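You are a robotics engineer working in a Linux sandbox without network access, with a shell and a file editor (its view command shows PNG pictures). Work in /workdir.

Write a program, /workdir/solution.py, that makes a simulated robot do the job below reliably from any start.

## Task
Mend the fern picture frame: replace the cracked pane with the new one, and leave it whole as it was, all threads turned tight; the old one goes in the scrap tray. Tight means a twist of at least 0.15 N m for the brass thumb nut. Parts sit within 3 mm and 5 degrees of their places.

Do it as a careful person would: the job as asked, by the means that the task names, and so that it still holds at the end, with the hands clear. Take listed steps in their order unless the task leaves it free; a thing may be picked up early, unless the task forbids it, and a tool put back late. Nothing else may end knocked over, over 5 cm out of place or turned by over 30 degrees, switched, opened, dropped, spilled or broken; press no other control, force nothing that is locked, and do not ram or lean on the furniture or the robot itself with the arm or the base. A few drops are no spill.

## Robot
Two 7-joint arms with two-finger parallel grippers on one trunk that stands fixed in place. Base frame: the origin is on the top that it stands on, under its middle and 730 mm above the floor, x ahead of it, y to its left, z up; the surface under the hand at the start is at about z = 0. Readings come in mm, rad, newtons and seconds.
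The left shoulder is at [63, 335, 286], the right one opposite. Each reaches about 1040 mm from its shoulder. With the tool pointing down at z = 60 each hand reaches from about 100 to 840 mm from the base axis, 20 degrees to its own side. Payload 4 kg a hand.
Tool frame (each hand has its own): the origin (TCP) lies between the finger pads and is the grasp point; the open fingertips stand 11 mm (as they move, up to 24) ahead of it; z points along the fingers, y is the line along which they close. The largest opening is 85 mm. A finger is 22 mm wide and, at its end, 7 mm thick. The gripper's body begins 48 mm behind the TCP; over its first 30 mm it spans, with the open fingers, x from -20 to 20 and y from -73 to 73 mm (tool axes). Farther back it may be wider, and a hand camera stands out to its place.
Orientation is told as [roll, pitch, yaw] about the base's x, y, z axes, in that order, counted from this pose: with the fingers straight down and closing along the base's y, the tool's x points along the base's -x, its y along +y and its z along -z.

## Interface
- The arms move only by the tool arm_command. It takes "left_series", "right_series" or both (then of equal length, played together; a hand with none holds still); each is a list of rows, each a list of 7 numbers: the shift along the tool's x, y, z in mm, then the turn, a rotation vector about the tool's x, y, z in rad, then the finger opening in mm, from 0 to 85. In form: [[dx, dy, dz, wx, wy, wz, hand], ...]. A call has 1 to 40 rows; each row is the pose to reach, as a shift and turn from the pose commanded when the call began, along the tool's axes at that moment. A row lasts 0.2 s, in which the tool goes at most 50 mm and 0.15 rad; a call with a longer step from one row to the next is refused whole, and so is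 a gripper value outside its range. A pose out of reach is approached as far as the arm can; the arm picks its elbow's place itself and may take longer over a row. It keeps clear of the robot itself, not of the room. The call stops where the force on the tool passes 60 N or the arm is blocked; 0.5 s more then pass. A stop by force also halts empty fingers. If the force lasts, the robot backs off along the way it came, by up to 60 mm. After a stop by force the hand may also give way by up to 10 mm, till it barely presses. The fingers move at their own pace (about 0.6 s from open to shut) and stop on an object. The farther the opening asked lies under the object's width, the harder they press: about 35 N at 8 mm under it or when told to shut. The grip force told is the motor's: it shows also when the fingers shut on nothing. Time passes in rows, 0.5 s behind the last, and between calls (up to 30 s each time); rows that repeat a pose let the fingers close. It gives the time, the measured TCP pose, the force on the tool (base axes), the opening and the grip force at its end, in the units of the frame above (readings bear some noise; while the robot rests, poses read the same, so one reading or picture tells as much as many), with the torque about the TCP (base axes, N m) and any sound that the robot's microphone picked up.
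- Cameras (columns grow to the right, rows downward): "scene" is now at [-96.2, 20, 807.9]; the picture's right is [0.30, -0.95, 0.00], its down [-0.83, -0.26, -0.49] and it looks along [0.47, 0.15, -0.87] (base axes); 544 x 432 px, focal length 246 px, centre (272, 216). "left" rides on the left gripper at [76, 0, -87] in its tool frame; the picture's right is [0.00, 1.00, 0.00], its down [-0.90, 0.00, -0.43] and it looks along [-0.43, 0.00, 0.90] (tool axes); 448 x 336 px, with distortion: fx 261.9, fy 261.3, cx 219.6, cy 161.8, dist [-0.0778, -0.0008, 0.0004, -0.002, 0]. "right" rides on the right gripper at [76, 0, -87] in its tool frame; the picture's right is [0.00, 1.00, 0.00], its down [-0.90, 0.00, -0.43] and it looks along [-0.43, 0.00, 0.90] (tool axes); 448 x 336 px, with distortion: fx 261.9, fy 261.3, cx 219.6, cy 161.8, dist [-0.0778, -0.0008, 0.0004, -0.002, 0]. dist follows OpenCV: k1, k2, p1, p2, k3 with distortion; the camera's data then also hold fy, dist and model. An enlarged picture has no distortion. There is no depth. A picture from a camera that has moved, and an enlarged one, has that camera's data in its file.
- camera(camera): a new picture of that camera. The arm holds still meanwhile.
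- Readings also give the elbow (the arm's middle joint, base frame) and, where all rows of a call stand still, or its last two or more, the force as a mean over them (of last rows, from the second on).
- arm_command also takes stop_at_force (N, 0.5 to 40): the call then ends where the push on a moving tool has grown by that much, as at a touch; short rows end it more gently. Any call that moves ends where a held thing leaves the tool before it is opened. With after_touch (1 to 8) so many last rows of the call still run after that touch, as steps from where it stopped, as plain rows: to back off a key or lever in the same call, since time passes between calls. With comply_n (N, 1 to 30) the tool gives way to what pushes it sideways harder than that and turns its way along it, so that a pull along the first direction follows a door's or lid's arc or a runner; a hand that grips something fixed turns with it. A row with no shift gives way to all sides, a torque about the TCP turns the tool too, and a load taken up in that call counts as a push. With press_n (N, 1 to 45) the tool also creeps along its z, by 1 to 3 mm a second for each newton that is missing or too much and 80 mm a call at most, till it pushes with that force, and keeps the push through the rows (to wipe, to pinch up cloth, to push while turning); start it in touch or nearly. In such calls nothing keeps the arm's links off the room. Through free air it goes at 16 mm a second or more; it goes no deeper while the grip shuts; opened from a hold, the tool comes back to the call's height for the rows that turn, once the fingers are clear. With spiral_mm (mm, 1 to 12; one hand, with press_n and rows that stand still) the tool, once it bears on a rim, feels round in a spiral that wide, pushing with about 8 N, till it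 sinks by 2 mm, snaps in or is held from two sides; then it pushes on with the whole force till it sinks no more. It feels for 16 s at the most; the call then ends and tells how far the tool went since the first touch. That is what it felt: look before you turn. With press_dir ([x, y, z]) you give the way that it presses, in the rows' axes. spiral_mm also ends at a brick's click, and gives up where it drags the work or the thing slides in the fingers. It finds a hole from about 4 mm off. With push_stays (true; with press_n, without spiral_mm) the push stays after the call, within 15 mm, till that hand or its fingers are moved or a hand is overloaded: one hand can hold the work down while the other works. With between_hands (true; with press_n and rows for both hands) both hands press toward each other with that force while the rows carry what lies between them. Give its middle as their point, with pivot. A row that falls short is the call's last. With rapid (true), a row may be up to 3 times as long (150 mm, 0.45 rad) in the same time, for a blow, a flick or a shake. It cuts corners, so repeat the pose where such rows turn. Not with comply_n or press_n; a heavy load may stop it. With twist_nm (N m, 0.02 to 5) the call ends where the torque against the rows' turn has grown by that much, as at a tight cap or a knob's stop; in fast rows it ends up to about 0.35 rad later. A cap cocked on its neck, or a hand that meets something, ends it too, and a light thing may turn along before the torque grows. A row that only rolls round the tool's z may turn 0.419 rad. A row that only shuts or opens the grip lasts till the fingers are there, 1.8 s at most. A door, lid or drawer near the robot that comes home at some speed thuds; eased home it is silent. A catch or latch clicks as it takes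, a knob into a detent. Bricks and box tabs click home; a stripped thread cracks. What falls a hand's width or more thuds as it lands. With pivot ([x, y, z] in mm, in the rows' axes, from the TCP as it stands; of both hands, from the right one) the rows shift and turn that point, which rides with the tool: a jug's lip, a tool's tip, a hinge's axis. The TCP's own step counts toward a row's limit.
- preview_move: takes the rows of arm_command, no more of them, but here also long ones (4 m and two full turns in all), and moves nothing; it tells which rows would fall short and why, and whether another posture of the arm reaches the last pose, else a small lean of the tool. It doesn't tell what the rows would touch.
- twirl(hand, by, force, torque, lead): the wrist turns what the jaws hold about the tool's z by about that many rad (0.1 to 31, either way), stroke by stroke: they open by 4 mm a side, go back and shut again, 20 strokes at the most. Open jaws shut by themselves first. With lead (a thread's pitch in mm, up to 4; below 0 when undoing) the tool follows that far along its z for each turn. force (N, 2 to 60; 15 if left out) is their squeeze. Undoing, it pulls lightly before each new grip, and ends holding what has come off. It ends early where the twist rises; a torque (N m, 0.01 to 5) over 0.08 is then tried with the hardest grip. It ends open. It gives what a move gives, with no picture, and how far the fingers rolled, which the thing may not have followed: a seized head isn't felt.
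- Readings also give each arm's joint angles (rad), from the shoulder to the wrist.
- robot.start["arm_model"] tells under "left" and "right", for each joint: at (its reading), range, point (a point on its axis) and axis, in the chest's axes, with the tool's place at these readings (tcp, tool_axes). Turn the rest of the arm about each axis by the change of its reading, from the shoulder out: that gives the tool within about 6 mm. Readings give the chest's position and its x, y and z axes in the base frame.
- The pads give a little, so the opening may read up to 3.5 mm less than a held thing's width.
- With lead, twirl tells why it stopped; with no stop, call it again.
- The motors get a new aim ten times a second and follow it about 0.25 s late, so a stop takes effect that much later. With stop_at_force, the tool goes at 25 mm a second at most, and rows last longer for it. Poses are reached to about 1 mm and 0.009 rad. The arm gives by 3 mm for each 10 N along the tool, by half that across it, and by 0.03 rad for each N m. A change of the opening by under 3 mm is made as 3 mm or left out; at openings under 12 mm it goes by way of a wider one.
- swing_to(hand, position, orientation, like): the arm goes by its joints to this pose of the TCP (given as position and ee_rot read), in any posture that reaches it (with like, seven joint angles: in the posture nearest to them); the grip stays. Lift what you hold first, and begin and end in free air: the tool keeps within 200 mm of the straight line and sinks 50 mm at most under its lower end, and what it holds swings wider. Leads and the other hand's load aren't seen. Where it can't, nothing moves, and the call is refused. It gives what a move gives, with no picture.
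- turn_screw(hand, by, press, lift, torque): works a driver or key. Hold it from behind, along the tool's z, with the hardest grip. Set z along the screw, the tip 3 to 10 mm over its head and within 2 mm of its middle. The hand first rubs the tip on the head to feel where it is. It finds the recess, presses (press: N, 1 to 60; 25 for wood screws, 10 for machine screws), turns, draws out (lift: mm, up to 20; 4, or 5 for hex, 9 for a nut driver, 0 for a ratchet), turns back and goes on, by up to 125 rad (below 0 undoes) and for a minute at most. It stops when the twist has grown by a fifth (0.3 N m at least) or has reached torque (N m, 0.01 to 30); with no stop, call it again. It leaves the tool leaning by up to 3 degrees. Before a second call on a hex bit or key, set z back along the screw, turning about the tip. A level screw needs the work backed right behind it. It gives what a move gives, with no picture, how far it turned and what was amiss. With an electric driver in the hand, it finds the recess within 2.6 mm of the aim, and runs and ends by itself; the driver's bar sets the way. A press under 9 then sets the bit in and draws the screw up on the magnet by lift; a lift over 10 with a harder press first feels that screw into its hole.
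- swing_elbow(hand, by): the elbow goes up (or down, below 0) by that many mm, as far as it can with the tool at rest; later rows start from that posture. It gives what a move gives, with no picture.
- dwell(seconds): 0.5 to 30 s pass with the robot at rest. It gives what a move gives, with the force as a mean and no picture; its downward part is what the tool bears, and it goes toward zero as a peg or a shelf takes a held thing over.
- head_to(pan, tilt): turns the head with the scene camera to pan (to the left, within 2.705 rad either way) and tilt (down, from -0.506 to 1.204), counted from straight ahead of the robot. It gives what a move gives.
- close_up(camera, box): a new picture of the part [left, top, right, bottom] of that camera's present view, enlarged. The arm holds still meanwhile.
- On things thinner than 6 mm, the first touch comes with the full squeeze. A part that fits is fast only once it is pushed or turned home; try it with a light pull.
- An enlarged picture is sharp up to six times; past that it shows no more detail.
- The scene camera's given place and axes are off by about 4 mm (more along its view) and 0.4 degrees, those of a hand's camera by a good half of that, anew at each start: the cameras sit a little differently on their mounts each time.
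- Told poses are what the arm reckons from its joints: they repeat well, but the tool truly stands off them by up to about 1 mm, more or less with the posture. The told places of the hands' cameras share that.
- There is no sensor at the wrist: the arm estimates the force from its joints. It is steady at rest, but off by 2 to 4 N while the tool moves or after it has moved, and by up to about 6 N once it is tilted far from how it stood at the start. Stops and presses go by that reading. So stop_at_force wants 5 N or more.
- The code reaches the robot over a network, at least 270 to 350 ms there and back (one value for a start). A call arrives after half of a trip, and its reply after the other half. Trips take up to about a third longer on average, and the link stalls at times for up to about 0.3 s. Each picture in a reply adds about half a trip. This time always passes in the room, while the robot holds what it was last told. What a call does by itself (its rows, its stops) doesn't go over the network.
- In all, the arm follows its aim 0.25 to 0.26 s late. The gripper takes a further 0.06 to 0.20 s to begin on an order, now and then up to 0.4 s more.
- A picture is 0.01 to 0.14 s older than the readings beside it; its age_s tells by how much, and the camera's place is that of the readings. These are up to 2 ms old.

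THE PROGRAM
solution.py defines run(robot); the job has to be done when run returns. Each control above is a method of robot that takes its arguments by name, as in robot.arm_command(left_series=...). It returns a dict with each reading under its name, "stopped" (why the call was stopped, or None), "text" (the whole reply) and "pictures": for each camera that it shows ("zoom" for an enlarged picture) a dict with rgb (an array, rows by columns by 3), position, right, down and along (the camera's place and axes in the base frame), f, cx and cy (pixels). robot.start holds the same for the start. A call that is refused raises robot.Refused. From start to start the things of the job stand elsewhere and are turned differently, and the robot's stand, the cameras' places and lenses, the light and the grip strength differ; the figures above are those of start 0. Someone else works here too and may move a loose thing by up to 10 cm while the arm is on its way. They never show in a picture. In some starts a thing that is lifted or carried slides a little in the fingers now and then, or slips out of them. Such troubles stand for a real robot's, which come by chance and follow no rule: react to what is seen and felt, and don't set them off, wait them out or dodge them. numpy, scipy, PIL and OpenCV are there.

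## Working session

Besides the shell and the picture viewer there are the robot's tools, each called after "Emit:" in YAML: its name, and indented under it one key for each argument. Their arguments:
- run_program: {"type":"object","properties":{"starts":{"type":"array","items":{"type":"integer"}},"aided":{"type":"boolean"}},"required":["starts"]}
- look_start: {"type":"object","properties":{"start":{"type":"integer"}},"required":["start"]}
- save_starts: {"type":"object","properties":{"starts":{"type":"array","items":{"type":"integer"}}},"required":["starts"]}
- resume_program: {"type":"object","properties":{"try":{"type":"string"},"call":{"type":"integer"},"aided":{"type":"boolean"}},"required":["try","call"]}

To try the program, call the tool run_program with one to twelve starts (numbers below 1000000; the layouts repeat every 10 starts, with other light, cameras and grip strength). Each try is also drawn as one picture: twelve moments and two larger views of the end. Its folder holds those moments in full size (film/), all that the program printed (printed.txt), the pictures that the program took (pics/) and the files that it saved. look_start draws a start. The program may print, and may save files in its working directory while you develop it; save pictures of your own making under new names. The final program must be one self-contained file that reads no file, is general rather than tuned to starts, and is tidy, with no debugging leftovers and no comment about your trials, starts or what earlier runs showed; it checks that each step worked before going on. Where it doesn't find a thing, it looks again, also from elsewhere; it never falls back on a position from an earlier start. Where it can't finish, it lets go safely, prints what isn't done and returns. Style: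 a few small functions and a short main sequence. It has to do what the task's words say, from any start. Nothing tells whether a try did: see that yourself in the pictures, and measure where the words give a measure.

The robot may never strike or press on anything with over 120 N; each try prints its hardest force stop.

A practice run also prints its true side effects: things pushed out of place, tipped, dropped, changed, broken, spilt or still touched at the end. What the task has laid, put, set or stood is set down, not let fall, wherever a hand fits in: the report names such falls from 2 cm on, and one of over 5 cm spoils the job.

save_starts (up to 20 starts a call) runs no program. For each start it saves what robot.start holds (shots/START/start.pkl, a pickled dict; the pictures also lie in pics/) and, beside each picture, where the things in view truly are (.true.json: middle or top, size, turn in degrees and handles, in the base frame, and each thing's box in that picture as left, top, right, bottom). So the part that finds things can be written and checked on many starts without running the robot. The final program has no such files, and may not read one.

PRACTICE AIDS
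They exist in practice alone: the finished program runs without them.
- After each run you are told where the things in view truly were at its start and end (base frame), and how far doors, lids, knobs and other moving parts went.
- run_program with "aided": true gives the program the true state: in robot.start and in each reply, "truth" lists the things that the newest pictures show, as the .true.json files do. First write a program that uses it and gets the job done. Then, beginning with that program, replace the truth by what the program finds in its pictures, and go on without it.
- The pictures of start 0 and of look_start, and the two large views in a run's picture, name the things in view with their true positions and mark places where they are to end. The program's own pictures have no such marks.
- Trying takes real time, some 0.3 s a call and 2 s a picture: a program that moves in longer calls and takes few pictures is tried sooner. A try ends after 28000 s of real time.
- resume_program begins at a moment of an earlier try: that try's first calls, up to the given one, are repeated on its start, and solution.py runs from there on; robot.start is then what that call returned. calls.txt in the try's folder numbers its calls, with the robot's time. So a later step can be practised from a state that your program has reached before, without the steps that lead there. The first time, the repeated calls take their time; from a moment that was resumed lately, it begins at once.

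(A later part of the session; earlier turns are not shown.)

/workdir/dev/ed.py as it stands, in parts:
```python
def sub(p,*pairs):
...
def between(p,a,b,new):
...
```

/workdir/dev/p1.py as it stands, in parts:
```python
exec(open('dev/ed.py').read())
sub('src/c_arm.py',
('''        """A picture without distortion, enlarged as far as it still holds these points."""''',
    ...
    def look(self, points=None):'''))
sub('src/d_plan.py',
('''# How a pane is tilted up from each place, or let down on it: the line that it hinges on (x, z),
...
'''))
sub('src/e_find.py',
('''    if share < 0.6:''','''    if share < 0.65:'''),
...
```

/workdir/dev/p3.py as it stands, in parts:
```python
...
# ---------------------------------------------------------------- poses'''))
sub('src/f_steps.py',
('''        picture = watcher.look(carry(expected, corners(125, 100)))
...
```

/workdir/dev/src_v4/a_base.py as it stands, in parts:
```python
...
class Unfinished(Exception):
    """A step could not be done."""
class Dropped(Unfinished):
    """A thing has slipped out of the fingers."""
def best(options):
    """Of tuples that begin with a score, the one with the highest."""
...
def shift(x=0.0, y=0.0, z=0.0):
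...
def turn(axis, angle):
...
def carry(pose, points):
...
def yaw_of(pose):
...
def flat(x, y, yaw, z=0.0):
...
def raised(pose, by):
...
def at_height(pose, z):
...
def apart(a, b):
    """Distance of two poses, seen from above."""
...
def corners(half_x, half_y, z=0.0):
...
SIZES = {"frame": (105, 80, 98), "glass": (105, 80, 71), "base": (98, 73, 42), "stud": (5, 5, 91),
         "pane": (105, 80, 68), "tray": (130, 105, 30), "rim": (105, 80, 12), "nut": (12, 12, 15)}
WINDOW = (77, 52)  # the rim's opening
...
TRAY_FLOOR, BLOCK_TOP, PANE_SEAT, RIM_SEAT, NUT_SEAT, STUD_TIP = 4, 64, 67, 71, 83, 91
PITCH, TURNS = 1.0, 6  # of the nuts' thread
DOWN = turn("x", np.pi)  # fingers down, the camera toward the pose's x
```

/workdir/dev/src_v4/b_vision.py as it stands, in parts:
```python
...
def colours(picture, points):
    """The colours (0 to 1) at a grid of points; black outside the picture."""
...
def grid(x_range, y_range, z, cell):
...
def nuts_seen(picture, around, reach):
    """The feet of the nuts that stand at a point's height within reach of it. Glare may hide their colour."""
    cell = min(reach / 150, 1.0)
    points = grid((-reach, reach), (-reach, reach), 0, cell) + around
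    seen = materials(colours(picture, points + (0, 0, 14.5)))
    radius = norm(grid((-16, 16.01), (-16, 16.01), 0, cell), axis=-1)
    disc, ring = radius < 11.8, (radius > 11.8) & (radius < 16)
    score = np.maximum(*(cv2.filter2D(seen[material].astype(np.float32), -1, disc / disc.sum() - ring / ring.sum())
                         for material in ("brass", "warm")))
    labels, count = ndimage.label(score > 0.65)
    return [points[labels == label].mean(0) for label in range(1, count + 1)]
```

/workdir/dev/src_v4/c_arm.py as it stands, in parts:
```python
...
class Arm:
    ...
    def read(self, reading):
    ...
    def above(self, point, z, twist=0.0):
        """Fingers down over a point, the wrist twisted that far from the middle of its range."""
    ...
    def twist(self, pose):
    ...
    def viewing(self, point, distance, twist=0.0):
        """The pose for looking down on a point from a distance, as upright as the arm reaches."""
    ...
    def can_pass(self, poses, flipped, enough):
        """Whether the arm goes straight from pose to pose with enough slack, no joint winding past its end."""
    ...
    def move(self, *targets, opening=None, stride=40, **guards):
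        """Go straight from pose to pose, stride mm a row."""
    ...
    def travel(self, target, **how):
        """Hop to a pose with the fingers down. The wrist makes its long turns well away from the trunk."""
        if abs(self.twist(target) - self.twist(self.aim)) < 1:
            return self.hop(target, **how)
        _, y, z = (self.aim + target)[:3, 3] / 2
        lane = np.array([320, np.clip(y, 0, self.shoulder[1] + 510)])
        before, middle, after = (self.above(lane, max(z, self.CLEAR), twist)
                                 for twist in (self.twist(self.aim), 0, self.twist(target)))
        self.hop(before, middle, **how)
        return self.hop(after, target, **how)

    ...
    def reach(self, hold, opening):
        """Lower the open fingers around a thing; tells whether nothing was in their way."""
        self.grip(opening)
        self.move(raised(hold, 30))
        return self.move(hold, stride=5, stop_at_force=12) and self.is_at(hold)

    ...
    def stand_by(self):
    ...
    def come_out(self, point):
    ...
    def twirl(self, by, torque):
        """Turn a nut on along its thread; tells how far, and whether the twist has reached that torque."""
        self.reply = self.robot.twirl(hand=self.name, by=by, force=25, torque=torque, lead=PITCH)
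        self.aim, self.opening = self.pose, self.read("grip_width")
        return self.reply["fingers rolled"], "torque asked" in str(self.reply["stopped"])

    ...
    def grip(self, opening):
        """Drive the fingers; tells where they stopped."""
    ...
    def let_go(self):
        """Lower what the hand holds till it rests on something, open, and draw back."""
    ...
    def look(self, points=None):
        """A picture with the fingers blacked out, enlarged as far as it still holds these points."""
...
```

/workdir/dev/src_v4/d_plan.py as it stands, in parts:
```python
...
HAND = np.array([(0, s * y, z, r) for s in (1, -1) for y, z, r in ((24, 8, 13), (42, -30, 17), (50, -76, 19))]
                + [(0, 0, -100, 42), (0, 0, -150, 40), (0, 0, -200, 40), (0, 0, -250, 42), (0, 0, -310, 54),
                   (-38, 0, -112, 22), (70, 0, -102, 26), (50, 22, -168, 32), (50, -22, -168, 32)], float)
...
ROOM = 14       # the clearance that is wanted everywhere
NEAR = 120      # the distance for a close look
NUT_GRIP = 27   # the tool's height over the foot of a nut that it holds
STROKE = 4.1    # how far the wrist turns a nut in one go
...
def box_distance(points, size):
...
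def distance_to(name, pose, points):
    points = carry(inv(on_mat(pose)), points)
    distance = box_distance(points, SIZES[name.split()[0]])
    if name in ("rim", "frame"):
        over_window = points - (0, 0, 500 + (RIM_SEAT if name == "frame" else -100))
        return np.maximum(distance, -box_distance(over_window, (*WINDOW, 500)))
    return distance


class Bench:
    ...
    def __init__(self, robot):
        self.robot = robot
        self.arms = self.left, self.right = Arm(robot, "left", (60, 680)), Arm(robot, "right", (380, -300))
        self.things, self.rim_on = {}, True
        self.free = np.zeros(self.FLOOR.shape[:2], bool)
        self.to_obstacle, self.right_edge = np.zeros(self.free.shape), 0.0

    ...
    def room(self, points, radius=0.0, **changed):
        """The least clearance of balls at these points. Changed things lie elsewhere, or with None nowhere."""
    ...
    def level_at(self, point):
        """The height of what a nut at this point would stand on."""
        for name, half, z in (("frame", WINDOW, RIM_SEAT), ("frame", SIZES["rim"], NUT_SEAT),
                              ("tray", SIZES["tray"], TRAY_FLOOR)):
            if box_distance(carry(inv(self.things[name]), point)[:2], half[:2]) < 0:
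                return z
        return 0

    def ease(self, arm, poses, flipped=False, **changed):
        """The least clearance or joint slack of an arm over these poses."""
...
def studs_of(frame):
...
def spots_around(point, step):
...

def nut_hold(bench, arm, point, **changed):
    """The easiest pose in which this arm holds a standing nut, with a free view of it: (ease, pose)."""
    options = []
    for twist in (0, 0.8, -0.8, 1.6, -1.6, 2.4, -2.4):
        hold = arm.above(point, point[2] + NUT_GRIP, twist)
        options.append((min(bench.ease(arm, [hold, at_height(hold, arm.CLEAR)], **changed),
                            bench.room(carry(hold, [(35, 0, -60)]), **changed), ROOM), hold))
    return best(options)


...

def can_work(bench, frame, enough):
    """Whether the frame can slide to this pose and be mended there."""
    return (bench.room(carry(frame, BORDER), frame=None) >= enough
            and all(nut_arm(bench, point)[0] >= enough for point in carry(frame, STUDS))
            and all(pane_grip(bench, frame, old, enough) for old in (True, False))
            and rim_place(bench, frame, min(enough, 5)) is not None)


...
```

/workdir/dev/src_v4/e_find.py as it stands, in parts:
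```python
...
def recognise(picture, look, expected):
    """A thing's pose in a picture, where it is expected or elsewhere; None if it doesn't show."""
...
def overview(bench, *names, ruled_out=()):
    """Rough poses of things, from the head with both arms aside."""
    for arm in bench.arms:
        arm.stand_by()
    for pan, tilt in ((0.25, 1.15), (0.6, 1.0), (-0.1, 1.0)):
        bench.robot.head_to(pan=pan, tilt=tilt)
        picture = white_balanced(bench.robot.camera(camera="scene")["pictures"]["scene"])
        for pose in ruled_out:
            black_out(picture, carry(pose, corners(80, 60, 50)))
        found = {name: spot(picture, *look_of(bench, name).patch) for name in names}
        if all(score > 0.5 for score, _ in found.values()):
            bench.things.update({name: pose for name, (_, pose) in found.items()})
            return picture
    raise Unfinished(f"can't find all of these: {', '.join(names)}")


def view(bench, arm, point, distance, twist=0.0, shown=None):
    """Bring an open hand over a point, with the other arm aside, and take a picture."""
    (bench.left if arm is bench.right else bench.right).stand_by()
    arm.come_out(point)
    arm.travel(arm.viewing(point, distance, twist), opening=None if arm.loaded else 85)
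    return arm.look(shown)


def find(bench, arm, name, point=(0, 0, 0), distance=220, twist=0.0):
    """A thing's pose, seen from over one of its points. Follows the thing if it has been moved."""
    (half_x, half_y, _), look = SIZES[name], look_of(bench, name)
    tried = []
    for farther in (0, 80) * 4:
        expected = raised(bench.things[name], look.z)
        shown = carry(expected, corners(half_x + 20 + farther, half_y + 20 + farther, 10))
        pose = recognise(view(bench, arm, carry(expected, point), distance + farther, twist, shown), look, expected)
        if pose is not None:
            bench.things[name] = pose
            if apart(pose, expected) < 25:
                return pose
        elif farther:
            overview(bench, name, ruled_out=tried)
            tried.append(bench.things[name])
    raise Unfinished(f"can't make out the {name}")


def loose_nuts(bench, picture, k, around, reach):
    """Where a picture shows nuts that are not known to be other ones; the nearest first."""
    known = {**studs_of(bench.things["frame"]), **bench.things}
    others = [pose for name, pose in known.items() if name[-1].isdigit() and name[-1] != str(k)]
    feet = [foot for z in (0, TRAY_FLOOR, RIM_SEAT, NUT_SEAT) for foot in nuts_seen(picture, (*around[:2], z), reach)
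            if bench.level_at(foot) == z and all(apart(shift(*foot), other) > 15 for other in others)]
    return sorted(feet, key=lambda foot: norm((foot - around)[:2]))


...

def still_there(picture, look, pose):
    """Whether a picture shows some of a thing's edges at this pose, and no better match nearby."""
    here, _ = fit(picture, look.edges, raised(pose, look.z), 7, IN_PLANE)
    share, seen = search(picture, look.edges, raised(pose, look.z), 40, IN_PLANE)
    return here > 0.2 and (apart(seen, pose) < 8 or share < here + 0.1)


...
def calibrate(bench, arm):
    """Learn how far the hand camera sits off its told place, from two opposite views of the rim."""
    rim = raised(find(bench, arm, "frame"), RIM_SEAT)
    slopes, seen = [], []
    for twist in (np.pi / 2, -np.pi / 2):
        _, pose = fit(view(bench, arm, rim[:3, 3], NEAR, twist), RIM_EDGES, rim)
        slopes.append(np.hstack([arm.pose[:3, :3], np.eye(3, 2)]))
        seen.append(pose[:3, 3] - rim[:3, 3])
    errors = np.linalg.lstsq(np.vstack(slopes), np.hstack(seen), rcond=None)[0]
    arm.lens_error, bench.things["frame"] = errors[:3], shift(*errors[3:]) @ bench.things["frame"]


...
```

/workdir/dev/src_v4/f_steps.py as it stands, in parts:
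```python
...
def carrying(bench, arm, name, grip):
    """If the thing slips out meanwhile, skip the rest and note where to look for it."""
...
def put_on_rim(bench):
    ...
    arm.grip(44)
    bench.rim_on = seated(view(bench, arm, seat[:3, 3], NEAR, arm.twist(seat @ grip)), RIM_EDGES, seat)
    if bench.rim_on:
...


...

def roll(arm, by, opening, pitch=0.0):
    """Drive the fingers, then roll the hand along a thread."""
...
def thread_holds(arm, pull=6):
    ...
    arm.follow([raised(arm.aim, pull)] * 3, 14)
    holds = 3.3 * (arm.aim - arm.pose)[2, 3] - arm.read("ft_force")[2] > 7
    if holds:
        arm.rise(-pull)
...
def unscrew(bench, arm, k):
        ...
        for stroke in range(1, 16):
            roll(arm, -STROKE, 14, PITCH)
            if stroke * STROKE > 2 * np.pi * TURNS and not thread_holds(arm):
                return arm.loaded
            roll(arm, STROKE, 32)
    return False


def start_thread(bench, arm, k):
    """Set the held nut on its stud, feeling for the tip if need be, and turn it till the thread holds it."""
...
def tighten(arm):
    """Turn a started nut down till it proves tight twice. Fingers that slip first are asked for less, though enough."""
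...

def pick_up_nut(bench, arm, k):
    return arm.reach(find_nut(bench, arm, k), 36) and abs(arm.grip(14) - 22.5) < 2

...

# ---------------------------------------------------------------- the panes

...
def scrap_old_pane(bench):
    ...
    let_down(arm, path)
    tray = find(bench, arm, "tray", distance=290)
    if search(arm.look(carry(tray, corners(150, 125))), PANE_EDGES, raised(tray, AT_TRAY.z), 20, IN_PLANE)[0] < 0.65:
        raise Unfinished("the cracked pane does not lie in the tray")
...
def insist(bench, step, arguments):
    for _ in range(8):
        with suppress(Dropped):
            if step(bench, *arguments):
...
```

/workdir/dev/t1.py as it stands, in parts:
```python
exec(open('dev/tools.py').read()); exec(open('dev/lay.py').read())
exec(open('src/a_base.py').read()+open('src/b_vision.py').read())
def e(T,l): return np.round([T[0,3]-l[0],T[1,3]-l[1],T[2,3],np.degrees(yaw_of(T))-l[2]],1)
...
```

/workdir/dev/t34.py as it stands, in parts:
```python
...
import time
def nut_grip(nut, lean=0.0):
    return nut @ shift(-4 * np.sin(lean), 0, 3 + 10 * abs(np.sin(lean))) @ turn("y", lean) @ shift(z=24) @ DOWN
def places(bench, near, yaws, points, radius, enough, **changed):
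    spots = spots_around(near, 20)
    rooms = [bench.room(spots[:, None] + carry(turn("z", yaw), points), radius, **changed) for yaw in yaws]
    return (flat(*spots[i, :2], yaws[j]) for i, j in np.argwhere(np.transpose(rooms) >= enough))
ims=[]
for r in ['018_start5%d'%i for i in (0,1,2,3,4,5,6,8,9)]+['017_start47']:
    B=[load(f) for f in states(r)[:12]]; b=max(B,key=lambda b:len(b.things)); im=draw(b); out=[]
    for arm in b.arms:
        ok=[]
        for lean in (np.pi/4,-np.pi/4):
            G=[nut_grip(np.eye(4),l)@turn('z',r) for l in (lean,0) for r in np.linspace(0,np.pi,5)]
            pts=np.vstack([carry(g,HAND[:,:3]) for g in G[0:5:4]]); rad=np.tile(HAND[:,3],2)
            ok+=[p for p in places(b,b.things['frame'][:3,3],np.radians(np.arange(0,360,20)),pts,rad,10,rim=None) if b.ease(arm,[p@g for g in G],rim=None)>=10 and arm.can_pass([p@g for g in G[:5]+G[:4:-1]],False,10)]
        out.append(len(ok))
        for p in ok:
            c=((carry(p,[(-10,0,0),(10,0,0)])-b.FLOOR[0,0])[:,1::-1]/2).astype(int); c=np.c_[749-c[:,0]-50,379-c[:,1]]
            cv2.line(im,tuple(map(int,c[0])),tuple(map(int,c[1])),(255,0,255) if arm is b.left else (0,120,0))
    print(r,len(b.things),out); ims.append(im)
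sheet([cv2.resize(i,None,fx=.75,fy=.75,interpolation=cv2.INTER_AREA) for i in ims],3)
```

View /workdir/m.png

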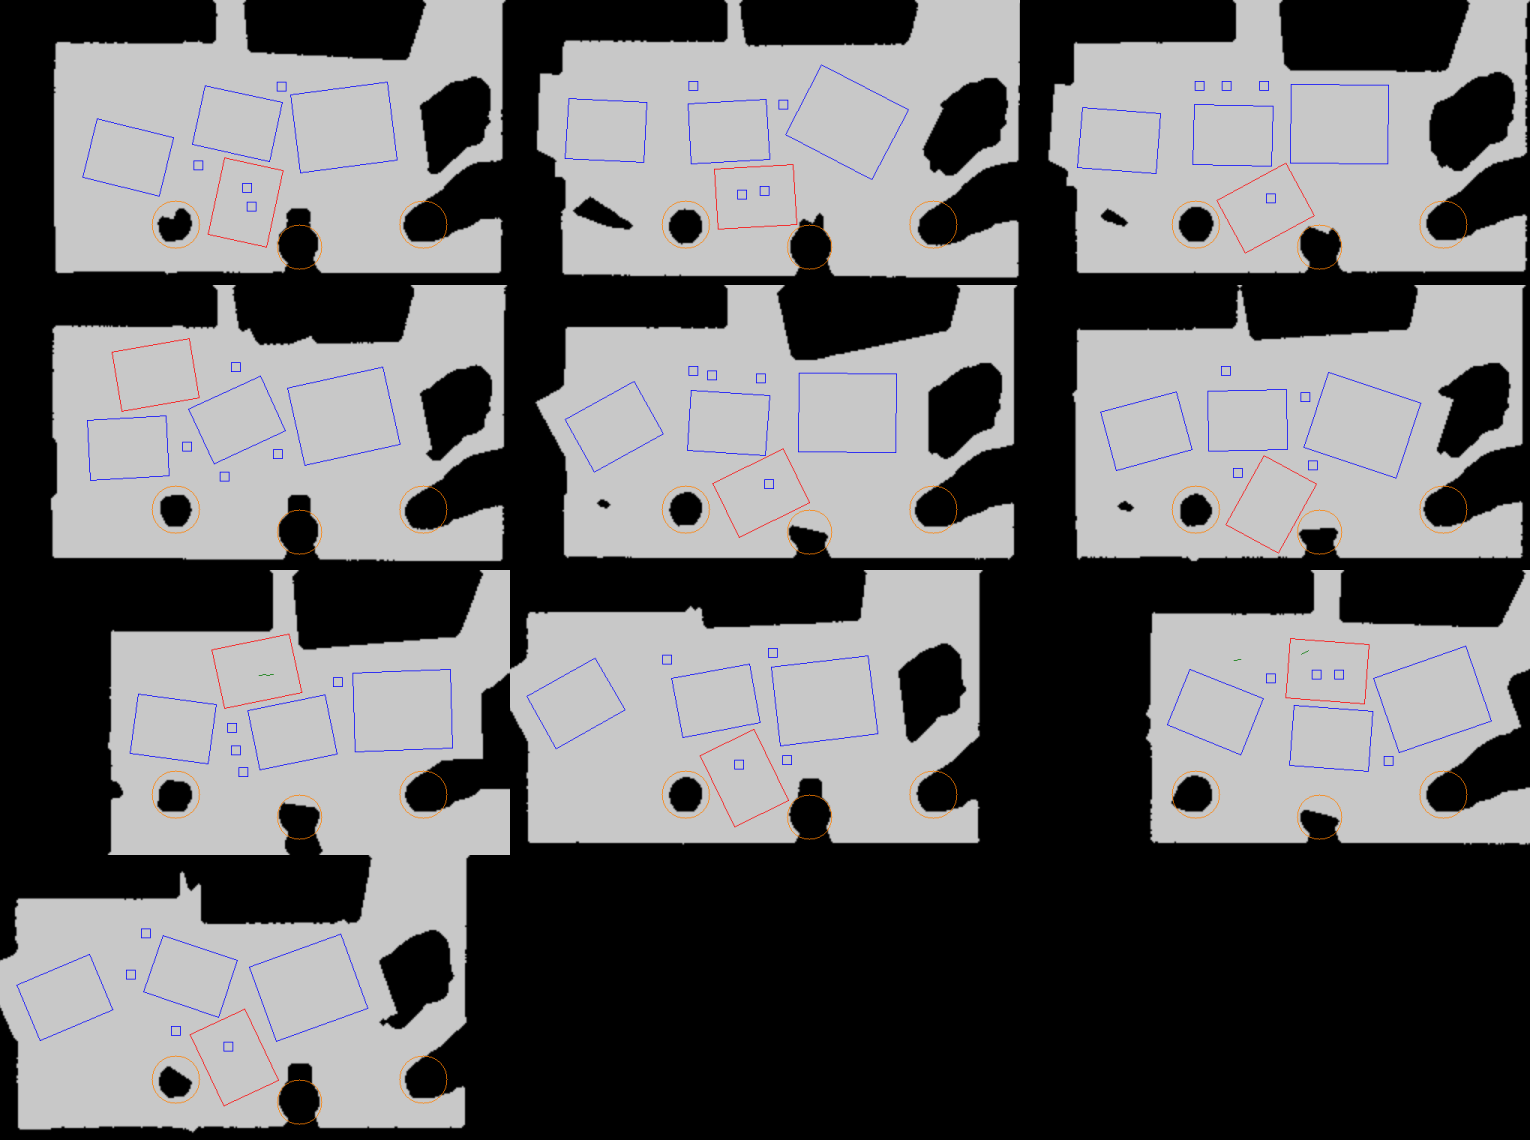

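```bash
cd /workdir && python - <<'E'
s=open('dev/t34.py').read()
a=s.index("        ok=[]"); b=s.index("        for p in ok")
s=s[:a]+'''        ok=[]
        for lean in (np.pi/4,-np.pi/4):
            G=[nut_grip(np.eye(4),l) for l in (0,lean/2,lean)]; G+=[at_height(G[0],160),at_height(G[2],160)]
            pts=np.vstack([carry(g,HAND[:,:3]) for g in G[0:3:2]]); rad=np.tile(HAND[:,3],2)
            o=[p for p in places(b,b.things['frame'][:3,3],np.radians(np.arange(0,360,20)),pts,rad,10,rim=None) if b.ease(arm,[p@g for g in G],rim=None)>=10 and arm.can_pass([p@g for g in G[:3]],False,10)]
            out.append(len(o)); ok+=o
'''+s[b:]
open('dev/t34.py','w').write(s)
E
time python dev/t34.py
```

```text
018_start50 8 [23, 27, 0, 0]
018_start51 8 [0, 11, 0, 0]
018_start52 8 [12, 42, 0, 1]
018_start53 8 [58, 27, 0, 0]
018_start54 8 [5, 26, 0, 0]
018_start55 8 [9, 2, 3, 2]
018_start56 8 [3, 4, 9, 3]
018_start58 8 [4, 21, 4, 2]
018_start59 8 [79, 75, 43, 41]
017_start47 8 [0, 17, 0, 3]
real	0m35.516s
user	0m34.768s
sys	0m0.242s
```

```bash
cd /workdir && cat > dev/e13.py <<'E'
import sys; sys.path.insert(0,'dev')
from ed import *
# ---- vision
sub('src/b_vision.py',('score > 0.65','score > 0.5'))
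open('src/b_vision.py','a').write('''

def nut_attitude(picture, foot):
    """By how many quarter turns a nut has toppled (on its side it shows ribs, else its hole), and the ribs' yaw."""
    patch = grid((-7, 7.01), (-7, 7.01), 0, 0.25)
    radius = norm(patch, axis=-1)
    face, flank = (colours(picture, patch + foot + (0, 0, z))[..., :2].sum(-1) + 1e-3 for z in (14.5, 21))
    if face[radius < 2.5].mean() < 0.8 * face[(radius > 4) & (radius < 7)].mean():
        return 2, None
    slopes = [ndimage.gaussian_filter(flank / flank.mean(), 1.2, order)[radius < 4] for order in ((1, 0), (0, 1))]
    (along, across), axes = np.linalg.eigh(np.cov(slopes))
    return (1, np.arctan2(axes[1, 0], axes[0, 0])) if across > max(4 * along, 2e-4) else (0, None)
''')
# ---- arm
sub('src/c_arm.py',
('''The wrist makes its long turns well away from the trunk."""
        if abs(self.twist(target) - self.twist(self.aim)) < 1:
''','''Long ways and long turns of the wrist keep well away from the trunk."""
        past_trunk = apart(self.aim, target) > 80 and min(self.aim[0, 3], target[0, 3]) < 250
        if abs(self.twist(target) - self.twist(self.aim)) < 1 and not past_trunk:
'''),
('self.move(raised(hold, 30))','self.move(hold @ shift(z=-30))'),
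('''        return self.reply["fingers rolled"]''','''        if "nothing" in str(self.reply["stopped"]):
            raise Dropped("the nut has come off its stud")
        return self.reply["fingers rolled"]'''))
# ---- plan
sub('src/d_plan.py',
('''    if name in ("rim", "frame"):
        over_window = points - (0, 0, 500 + (RIM_SEAT if name == "frame" else -100))
        return np.maximum(distance, -box_distance(over_window, (*WINDOW, 500)))
''','''    if name in HOLLOWS:
        *half, floor = HOLLOWS[name]
        return np.maximum(distance, -box_distance(points - (0, 0, 480 + floor), (*half, 500)))
'''),
('''        self.things, self.rim_on = {}, True''','''        self.things, self.rim_on, self.tray_level = {}, True, TRAY_FLOOR'''),
('("tray", SIZES["tray"], TRAY_FLOOR)','("tray", SIZES["tray"], self.tray_level)'))
sub('src/a_base.py',('''PITCH, TURNS''','''HOLLOWS = {"rim": (*WINDOW, 0), "frame": (*WINDOW, RIM_SEAT), "tray": (124, 99, TRAY_FLOOR)}  # half size, floor
PITCH, TURNS'''))
between('src/d_plan.py','def nut_hold(','def can_work','''def nut_grip(nut, lean=0.0):
    """The tool's pose for holding a loose nut, leaning toward its camera, the fingertips just off the ground."""
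    return nut @ shift(-4 * np.sin(lean), 0, 3 + 10 * abs(np.sin(lean))) @ turn("y", lean) @ shift(z=NUT_GRIP - 3) @ DOWN


def drawn_back(hold):
    """The pose from which a hand looks at a nut and comes to this hold on it."""
    return hold @ shift(z=(NEAR - NUT_GRIP) / hold[2, 2])


def nut_hold(bench, arm, point, leans, yaws=None, **changed):
    """The easiest way round to hold a nut at these leans, with a free view of it: (ease, the nut's pose)."""
    options = []
    for yaw in yaws or yaw_of(arm.above(point, 0)) + 0.4 * np.array(sorted(range(-6, 7), key=abs)):
        nut = flat(*point[:2], yaw, point[2])
        holds = [nut_grip(nut, lean) for lean in leans]
        ways = [pose for hold in holds for pose in (drawn_back(hold), raised(drawn_back(hold), arm.CLEAR - NEAR))]
        sight = carry(holds[0], [(35, 0, -60)])
        options.append((min(bench.ease(arm, holds + ways, **changed), bench.room(sight, **changed), ROOM), nut))
    return best(options)


def nut_approach(bench, arm, name, axis=None):
    """How to take a nut where it is, as upright as there is room for: (its pose, the hand's lean)."""
    options = []
    ways_round = [None] if axis is None else [(axis, axis + np.pi), (axis + np.pi / 2, axis - np.pi / 2)]
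    for yaws, lean in product(ways_round, (0, -0.25, -0.5, 0.25, 0.5, -0.8, 0.8)):
        ease, nut = nut_hold(bench, arm, bench.things[name][:3, 3], [lean], yaws, **{name: None})
        options.append((min(ease, 0), nut, lean))
    return best(options)[1:]


def nut_place(bench, arm, leans):
    """The nearest pose at which this arm can set a nut down at these leans. For a new grip, the tray will do."""
    spots = list(spots_around(arm.aim[:3, 3], 10))
    if any(leans):
        spots.insert(0, carry(bench.things["tray"], (0, 0, bench.tray_level)))
    for enough, point in product((10, 6, 2), spots):
        if bench.room(point[None] + (0, 0, 16), 26) >= enough:
            ease, nut = nut_hold(bench, arm, point, leans)
            if ease >= enough:
                return nut
    raise Unfinished("there is no room to set a nut down")


''')
# ---- find
between('src/e_find.py','def view(','def find(','''def view(bench, arm, pose, shown=None):
    """Bring a hand to a pose, with the other arm aside, and take a picture."""
    (bench.left if arm is bench.right else bench.right).stand_by()
    arm.come_out(pose[:3, 3])
    arm.travel(pose, opening=None if arm.loaded else 85)
    return arm.look(shown)


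''')
sub('src/e_find.py',
('''        pose = recognise(view(bench, arm, carry(expected, point), distance + farther, twist, shown), look, expected)
''','''        picture = view(bench, arm, arm.viewing(carry(expected, point), distance + farther, twist), shown)
        pose = recognise(picture, look, expected)
'''),
('view(bench, arm, rim[:3, 3], NEAR, twist)','view(bench, arm, arm.viewing(rim[:3, 3], NEAR, twist))'))
between('src/e_find.py','def loose_nuts(','def still_there','''def loose_nuts(bench, picture, k, around, reach, ruled_out=()):
    """Where a picture shows nuts on the mat or on the things that are not known to be other ones; the nearest first."""
    known = {**studs_of(bench.things["frame"]), **bench.things}
    others = [pose for name, pose in known.items() if name[-1].isdigit() and name[-1] != str(k)]
    feet = [foot for z in (0, bench.tray_level, RIM_SEAT, NUT_SEAT) for foot in nuts_seen(picture, (*around[:2], z), reach)
            if bench.level_at(foot) == z and bench.room(foot[None], **dict.fromkeys(bench.things)) > 0
            and all(apart(shift(*foot), other) > 15 for other in (*others, *ruled_out))]
    return sorted(feet, key=lambda foot: norm((foot - around)[:2]))


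def look_at_nut(bench, arm, k):
    """Look closely where a nut should be, and note where it is. Tells its attitude, or None."""
    name = f"nut {k}"
    for _ in range(3):
        nut, lean = nut_approach(bench, arm, name)
        picture = view(bench, arm, drawn_back(nut_grip(nut, lean)), carry(nut, corners(35, 35)))
        feet = loose_nuts(bench, picture, k, nut[:3, 3], 35)
        if not feet:
            break
        bench.things[name] = shift(*feet[0])
        if norm(feet[0] - nut[:3, 3]) < 8:
            return nut_attitude(picture, feet[0])
    return None


def find_nut(bench, arm, k):
    """Note where a loose nut is and tell its attitude. Looks around, from several sides, if it has strayed."""
    name, tried = f"nut {k}", []
    last = bench.things[name][:3, 3]
    last[2] = bench.level_at(last)
    views = (arm.viewing(point, 280) for point in spots_around(last, 120)[:20])
    attitude = look_at_nut(bench, arm, k)
    while attitude is None:
        pose = next((pose for pose in views if bench.ease(arm, [pose]) > 5), None)
        if pose is None:
            raise Unfinished("can't find a nut")
        for foot in loose_nuts(bench, view(bench, arm, pose), k, last, 400, tried)[:1]:
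            bench.things[name] = shift(*foot)
            tried.append(shift(*foot))
            attitude = look_at_nut(bench, arm, k)
    return attitude


''')
# ---- steps
sub('src/f_steps.py',
('view(bench, arm, seat[:3, 3], NEAR, arm.twist(seat @ grip))','view(bench, arm, arm.viewing(seat[:3, 3], NEAR, arm.twist(seat @ grip)))'),
('''    holds = 3.3 * (arm.aim - arm.pose)[2, 3] - arm.read("ft_force")[2] > 7
''','''    lag, load = (arm.aim - arm.pose)[2, 3], -arm.read("ft_force")[2]
    holds = load > 2 and load + 3.3 * lag > 7
'''),
('''    tray = find(bench, arm, "tray", distance=290)
    if search''','''    bench.tray_level += 4
    tray = find(bench, arm, "tray", distance=290)
    if search'''))
between('src/f_steps.py','def pick_up_nut(','# ---------------------------------------------------------------- the panes','''def set_nut_down(bench, arm, k, leans=(0,)):
    """Set the held nut down, the hand at the first of these leans, where there is room for all; tells its pose."""
    bench.things.pop(f"nut {k}", None)
    nut = nut_place(bench, arm, leans)
    hold = nut_grip(nut, leans[0])
    arm.travel(drawn_back(hold), stride=30)
    arm.move(hold @ shift(z=-12), stride=30)
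    arm.move(hold, stride=4)
    arm.grip(34)
    bench.things[f"nut {k}"] = nut
    return nut


def change_grip(bench, arm, k, old_lean, new_lean):
    """Set the held nut down with the hand at one lean, and take it up again at another."""
    nut = set_nut_down(bench, arm, k, np.linspace(old_lean, new_lean, 3))
    hold = nut_grip(nut, new_lean)
    arm.move(raised(arm.aim, 4), raised(hold, 4), hold, stride=15)
    if abs(arm.grip(14) - 22) > 2:
        arm.grip(34)
    arm.move(drawn_back(hold), stride=20)
    if not arm.loaded:
        raise Dropped("the fingers missed the nut")


def pick_up_nut(bench, arm, k):
    """Tells whether the hand has a loose nut, upright and square. Any other is stood right first."""
    quarters, axis = find_nut(bench, arm, k)
    nut, lean = nut_approach(bench, arm, f"nut {k}", axis)
    hold = nut_grip(nut, lean)
    arm.travel(drawn_back(hold))
    if not (arm.reach(hold, 36) and 13 < arm.grip(12) < 29 and arm.loaded):
        arm.let_go()
        return False
    by_its_flanks = abs(arm.read("grip_width") - 22) < 2
    if by_its_flanks and not (lean or quarters):
        return True
    arm.move(drawn_back(hold), stride=20)
    for _ in range(quarters * by_its_flanks):
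        change_grip(bench, arm, k, lean, -np.pi / 4)
        change_grip(bench, arm, k, np.pi / 4, 0)
        lean = 0
    set_nut_down(bench, arm, k, (lean, 0))
    return False


def take_off_nut(bench, arm, k):
    get_hold = pick_up_nut if f"nut {k}" in bench.things else unscrew
    with carrying(bench, arm, f"nut {k}", DOWN):
        if get_hold(bench, arm, k):
            place = set_nut_down(bench, arm, k)
            return find_nut(bench, arm, k)[0] == 0 and apart(bench.things[f"nut {k}"], place) < 10
    return False


def put_on_nut(bench, arm, k):
    with carrying(bench, arm, f"nut {k}", DOWN):
        if not pick_up_nut(bench, arm, k):
            return False
        if not start_thread(bench, arm, k):
            set_nut_down(bench, arm, k)
            return False
        if not tighten(arm):
            raise Unfinished("a nut does not get tight on its seat")
        del bench.things[f"nut {k}"]
    return f"nut {k}" not in bench.things


''')
sub('src/f_steps.py',('''            roll(arm, STROKE, 32)
    return False''','''            roll(arm, STROKE, 32)
    arm.let_go()
    return False'''),('for _ in range(8):\n        with suppress','for _ in range(12):\n        with suppress'))
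s=open('src/f_steps.py').read()
for a in ('* 3, 14','STROKE, 14','arm.grip(14)','arm.grip(12)'):
    assert a in s; s=s.replace(a,a.replace('14','NUT_SQUEEZE').replace('12','NUT_SQUEEZE'))
open('src/f_steps.py','w').write(s)
sub('src/f_steps.py',('def roll(','NUT_SQUEEZE = 12  # the opening asked for to hold a nut\n\n\ndef roll('))
E
python dev/e13.py && python dev/build.py && python dev/names.py; grep -n "tray=None\|\"tray\"" src/d_plan.py
```

```text
undefined set() unused {'__init__'}
lines 1288 long [688, 825]
77:                              ("tray", SIZES["tray"], self.tray_level)):
150:    arm, tray, pane, frame = bench.right, bench.things["tray"], from_right(bench.things["pane"]), from_right(frame)
151:    bare = dict(frame=None, tray=None, pane=None, base=frame, **studs_of(frame))
154:        if bench.ease(arm, near, flipped, frame=None, tray=None) < enough:
234:        spots.insert(0, carry(bench.things["tray"], (0, 0, bench.tray_level)))
```

```bash
cd /workdir && ls && ls dev && wc -l src/*.py && cat src/a_base.py src/b_vision.py
```

```text
dev
lg
lq
m.png
mc.py
mont.py
mp.py
pics
runs
shots
solution.py
src
start0
tab.py
build.py
dbg.py
e1.py
e10.py
e11.py
e12.py
e13.py
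e2.py
e3.py
e4.py
ed.py
lay.py
lib0.py
m1.py
m2.py
m3.py
m4.py
m5.py
names.py
p1.py
p2.py
p3.py
p4.py
p5.py
room.py
src_v1
src_v2
src_v3
src_v4
t1.py
t10.py
t11.py
t12.py
t2.py
t20.py
t21.py
t22.py
t23.py
t24.py
t25.py
t26.py
t27.py
t28.py
t29.py
t3.py
t30.py
t31.py
t32.py
t33.py
t34.py
t4.py
t5.py
t6.py
t7.py
t8.py
t9.py
tools.py
  111 src/a_base.py
  155 src/b_vision.py
  222 src/c_arm.py
  260 src/d_plan.py
  153 src/e_find.py
  387 src/f_steps.py
 1288 total
"""Replace the cracked pane of a stand-off picture frame.

Lengths are in mm and angles in rad. Poses are 4 x 4 matrices in the base frame. A thing's pose
lies under its middle, with x along its long side and z up.
"""
from collections import namedtuple
from contextlib import contextmanager, suppress
from itertools import product

import cv2
import numpy as np
from numpy.linalg import inv, norm
from scipy import ndimage
from scipy.spatial.transform import Rotation


class Unfinished(Exception):
    """A step could not be done."""


class Dropped(Unfinished):
    """A thing has slipped out of the fingers."""


def best(options):
    """Of tuples that begin with a score, the one with the highest."""
    return max(options, key=lambda option: option[0])


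# ---------------------------------------------------------------- poses

def shift(x=0.0, y=0.0, z=0.0):
    pose = np.eye(4)
    pose[:3, 3] = x, y, z
    return pose


def turn(axis, angle):
    i, j = {"x": (1, 2), "y": (2, 0), "z": (0, 1)}[axis]
    pose = np.eye(4)
    pose[i, i] = pose[j, j] = np.cos(angle)
    pose[j, i], pose[i, j] = np.sin(angle), -np.sin(angle)
    return pose


def as_step(pose):
    """Shift and rotation vector of a pose."""
    return np.r_[pose[:3, 3], Rotation.from_matrix(pose[:3, :3]).as_rotvec()]


def from_step(step):
    pose = shift(*step[:3])
    pose[:3, :3] = Rotation.from_rotvec(step[3:]).as_matrix()
    return pose


def line(start, end, count):
    """Evenly spaced poses after start, up to end."""
    step = as_step(inv(start) @ end)
    return [start @ from_step(step * k / count) for k in range(1, count + 1)]


def carry(pose, points):
    return np.asarray(points, float) @ pose[:3, :3].T + pose[:3, 3]


def yaw_of(pose):
    return np.arctan2(pose[1, 0], pose[0, 0])


def flat(x, y, yaw, z=0.0):
    return shift(x, y, z) @ turn("z", yaw)


def on_mat(pose):
    return flat(*pose[:2, 3], yaw_of(pose))


def raised(pose, by):
    return shift(z=by) @ pose


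def at_height(pose, z):
    return raised(pose, z - pose[2, 3])


def apart(a, b):
    """Distance of two poses, seen from above."""
    return norm(a[:2, 3] - b[:2, 3])


def tilt_between(a, b):
    """The angle between two poses' z axes, in degrees."""
    return np.degrees(np.arccos(np.clip(a[:3, 2] @ b[:3, 2], -1, 1)))


def corners(half_x, half_y, z=0.0):
    return np.array([(i * half_x, j * half_y, z) for i, j in ((1, 1), (1, -1), (-1, -1), (-1, 1))])


# ---------------------------------------------------------------- the parts

# Half length, half width and height. "glass" is the frame without its rim, "base" without its pane too.
SIZES = {"frame": (105, 80, 98), "glass": (105, 80, 71), "base": (98, 73, 42), "stud": (5, 5, 91),
         "pane": (105, 80, 68), "tray": (130, 105, 30), "rim": (105, 80, 12), "nut": (12, 12, 15)}
WINDOW = (77, 52)  # the rim's opening
STUDS = corners(88, 63)
TRAY_FLOOR, BLOCK_TOP, PANE_SEAT, RIM_SEAT, NUT_SEAT, STUD_TIP = 4, 64, 67, 71, 83, 91
HOLLOWS = {"rim": (*WINDOW, 0), "frame": (*WINDOW, RIM_SEAT), "tray": (124, 99, TRAY_FLOOR)}  # half size, floor
PITCH, TURNS = 1.0, 6  # of the nuts' thread
DOWN = turn("x", np.pi)  # fingers down, the camera toward the pose's x


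# ---------------------------------------------------------------- seeing

def project(picture, points):
    rays = np.asarray(points, float) - picture["position"]
    scale = picture["f"] / np.maximum(rays @ picture["along"], 1.0)
    return np.stack([picture["cx"] + scale * (rays @ picture["right"]),
                     picture["cy"] + scale * (rays @ picture["down"])], -1)


def colours(picture, points):
    """The colours (0 to 1) at a grid of points; black outside the picture."""
    pixels = (project(picture, points) - 0.5).astype(np.float32)
    return cv2.remap(picture["rgb"].astype(np.float32) / 255, pixels, None, cv2.INTER_LINEAR)


def black_out(picture, points):
    """Hide the convex shape that these points span."""
    hull = cv2.convexHull(project(picture, points).astype(np.int32))
    picture["rgb"] = cv2.fillConvexPoly(picture["rgb"].copy(), hull, 0)


def white_balanced(picture):
    """The picture without its colour cast, its palest fifth being taken for grey."""
    rgb = picture["rgb"].astype(float)
    white = rgb[rgb.min(-1) >= np.percentile(rgb.min(-1), 80)].mean(0)
    return dict(picture, rgb=np.clip(rgb * white.mean() / white, 0, 255).astype(np.uint8))


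def materials(rgb):
    hue, saturation, value = cv2.split(cv2.cvtColor(rgb, cv2.COLOR_RGB2HSV))
    mat = (hue > 90) & (hue < 175) & (saturation > 0.13)
    return {"mat": mat,
            "oak": (hue > 22) & (hue < 50) & (saturation > 0.33) & (value > 0.3),
            "brass": (hue > 35) & (hue < 65) & (saturation * hue > 25),
            "warm": (rgb[..., 0] > 0.95 * rgb[..., 1]) & (value > 0.2),
            "felt": ((hue < 14) | (hue > 340)) & (saturation > 0.25),
            "paper": (saturation < 0.25) & (value > 0.7),
            "grey": ~mat & (saturation < 0.22) & (value > 0.08) & (value < 0.7)}


def grid(x_range, y_range, z, cell):
    x, y = np.meshgrid(np.arange(*x_range, cell), np.arange(*y_range, cell), indexing="ij")
    return np.stack([x, y, np.full(x.shape, z)], -1).astype(float)


def spot(picture, material, z, outer, inner=(0, 0), spill=1, cell=4):
    """Rough pose of a rectangle (or ring) of a material with mat around it, and how well it fits."""
    points = grid((-100, 660), (-600, 900), z, cell)
    seen = materials(colours(picture, points))
    inside, around = seen[material].astype(np.float32), seen["mat"].astype(np.float32)
    patch = grid((-48 * cell, 49 * cell), (-48 * cell, 49 * cell), 0, cell)
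    fits = []
    for yaw in np.radians(np.arange(0, 180, 3)):
        local = np.abs(carry(turn("z", -yaw), patch)[..., :2])
        beyond = (local - outer).max(-1)
        body = (beyond < 0) & ((local - inner).max(-1) >= 0)
        border = (beyond < 20) & ~body
        score = (cv2.filter2D(inside, -1, body / body.sum() - spill * border / border.sum())
                 + 0.3 * cv2.filter2D(around, -1, border / border.sum()))
        fits.append((score.max(), flat(*points.reshape(-1, 3)[score.argmax(), :2], yaw)))
    return max(fits, key=lambda fit: fit[0])


def outline(half_x, half_y, z, trim):
    """Points along a rectangle, trim short of its corners, each with its outward normal."""
    return np.array(
        [(t, s * half_y, z, 0, s, 0) for s in (1, -1) for t in np.arange(trim - half_x, half_x - trim, 3)]
        + [(s * half_x, t, z, s, 0, 0) for s in (1, -1) for t in np.arange(trim - half_y, half_y - trim, 3)],
        float)


def fading(level):
    return -5 * ndimage.gaussian_filter1d(level, 2, order=1)


def ridge(level):
    return -25 * ndimage.gaussian_filter1d(level - level.mean(), 2, order=2)


# Per thing: its edges, the depth of the wall under them, and what marks an edge in a row of colours.
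RIM_EDGES = (np.vstack([outline(105, 80, 12, 28), outline(*WINDOW, 12, 8) * (1, 1, 1, -1, -1, 1)]), 12,
             lambda rgb: fading(rgb @ (2, -1, -1)))
TRAY_EDGES = (outline(130, 105, 30, 25), 30, lambda rgb: fading(rgb @ (2, -4, 2) / (rgb.sum(-1) + 0.1)))
PAPER_EDGES = (outline(98, 73, 41.6, 22), 0, lambda rgb: fading(rgb[..., 2]))
PANE_EDGES = (outline(104.6, 79.6, 3.8, 6), 0, lambda rgb: ridge(rgb.mean(-1)))

IN_PLANE, LEVEL, ANY_WAY = (0, 1, 5), (0, 1, 2, 5), range(6)  # the axes along which a fit may move a pose


def edge_offsets(picture, model, pose, width):
    """How far each edge point lies off its edge in the picture, how clear that is, and whether in view."""
    edges, wall, response = model
    points, normals = edges[:, None, :3], edges[:, None, 3:]
    facing = np.sum((carry(inv(pose), picture["position"]) - points) * normals, -1, keepdims=True) > 0
    across = points + np.linspace(-width, width, 41)[:, None] * normals
    strength, visible = 0, True
    for level in (across, across - facing * (0, 0, wall)):
        rgb = np.mean([colours(picture, carry(pose, level + t * np.cross(normals, (0, 0, 1))))
                       for t in (-1, 0, 1)], 0)
        strength = strength + ndimage.zoom(response(rgb), (1, 5)) / 2
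        visible = visible & (rgb.sum(-1).min(1) > 0)
    return np.linspace(-width, width, strength.shape[1])[strength.argmax(1)], strength.max(1), visible


def fit(picture, model, pose, reach=12.0, free=LEVEL):
    """Move a pose along its free axes till the model's edges lie on the picture's: (share that do, pose)."""
    points, normals, free = model[0][:, :3], model[0][:, 3:], list(free)
    pixel = max(norm(pose[:3, 3] - picture["position"]) / picture["f"], 0.4)
    for width in np.maximum((reach, reach / 2, 0, 0), 6 * pixel):
        found, strength, visible = edge_offsets(picture, model, pose, width)
        clear = visible & (strength > 0.07)
        planes = np.cross(np.cross(normals, (0, 0, 1)), points - carry(inv(pose), picture["position"]))
        planes /= np.sum(planes * normals, 1)[:, None]
        slopes = np.hstack([planes, np.cross(points, planes) / 100])[:, free]
        step, miss = np.zeros(6), found
        for scale in np.geomspace(width, width / 8, 10):
            weighted = slopes.T * clear / (1 + (miss / scale) ** 2) ** 2
            step[free] = np.linalg.solve(weighted @ slopes + 1e-3 * np.eye(len(free)), weighted @ found)
            miss = found - slopes @ step[free]
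        pose = pose @ from_step(step / (1, 1, 1, 100, 100, 100))
    return np.sum(clear & (np.abs(miss) < 1.2 * pixel)) / max(visible.sum(), len(points) / 4), pose


def search(picture, model, pose, spread, free):
    """The best fit from starting poses that lie up to spread to each side of this one."""
    offsets = np.arange(-spread, spread + 1, 10)
    _, pose = best(fit(picture, model, pose @ shift(x, y), 7, free) for x, y in product(offsets, offsets))
    return fit(picture, model, pose, 4, free)


def nuts_seen(picture, around, reach):
    """The feet of the nuts that stand at a point's height within reach of it. Glare may hide their colour."""
    cell = min(reach / 150, 1.0)
    points = grid((-reach, reach), (-reach, reach), 0, cell) + around
    seen = materials(colours(picture, points + (0, 0, 14.5)))
    radius = norm(grid((-16, 16.01), (-16, 16.01), 0, cell), axis=-1)
    disc, ring = radius < 11.8, (radius > 11.8) & (radius < 16)
    score = np.maximum(*(cv2.filter2D(seen[material].astype(np.float32), -1, disc / disc.sum() - ring / ring.sum())
                         for material in ("brass", "warm")))
    labels, count = ndimage.label(score > 0.5)
    return [points[labels == label].mean(0) for label in range(1, count + 1)]


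def nut_attitude(picture, foot):
    """By how many quarter turns a nut has toppled (on its side it shows ribs, else its hole), and the ribs' yaw."""
    patch = grid((-7, 7.01), (-7, 7.01), 0, 0.25)
    radius = norm(patch, axis=-1)
    face, flank = (colours(picture, patch + foot + (0, 0, z))[..., :2].sum(-1) + 1e-3 for z in (14.5, 21))
    if face[radius < 2.5].mean() < 0.8 * face[(radius > 4) & (radius < 7)].mean():
        return 2, None
    slopes = [ndimage.gaussian_filter(flank / flank.mean(), 1.2, order)[radius < 4] for order in ((1, 0), (0, 1))]
    (along, across), axes = np.linalg.eigh(np.cov(slopes))
    return (1, np.arctan2(axes[1, 0], axes[0, 0])) if across > max(4 * along, 2e-4) else (0, None)
```

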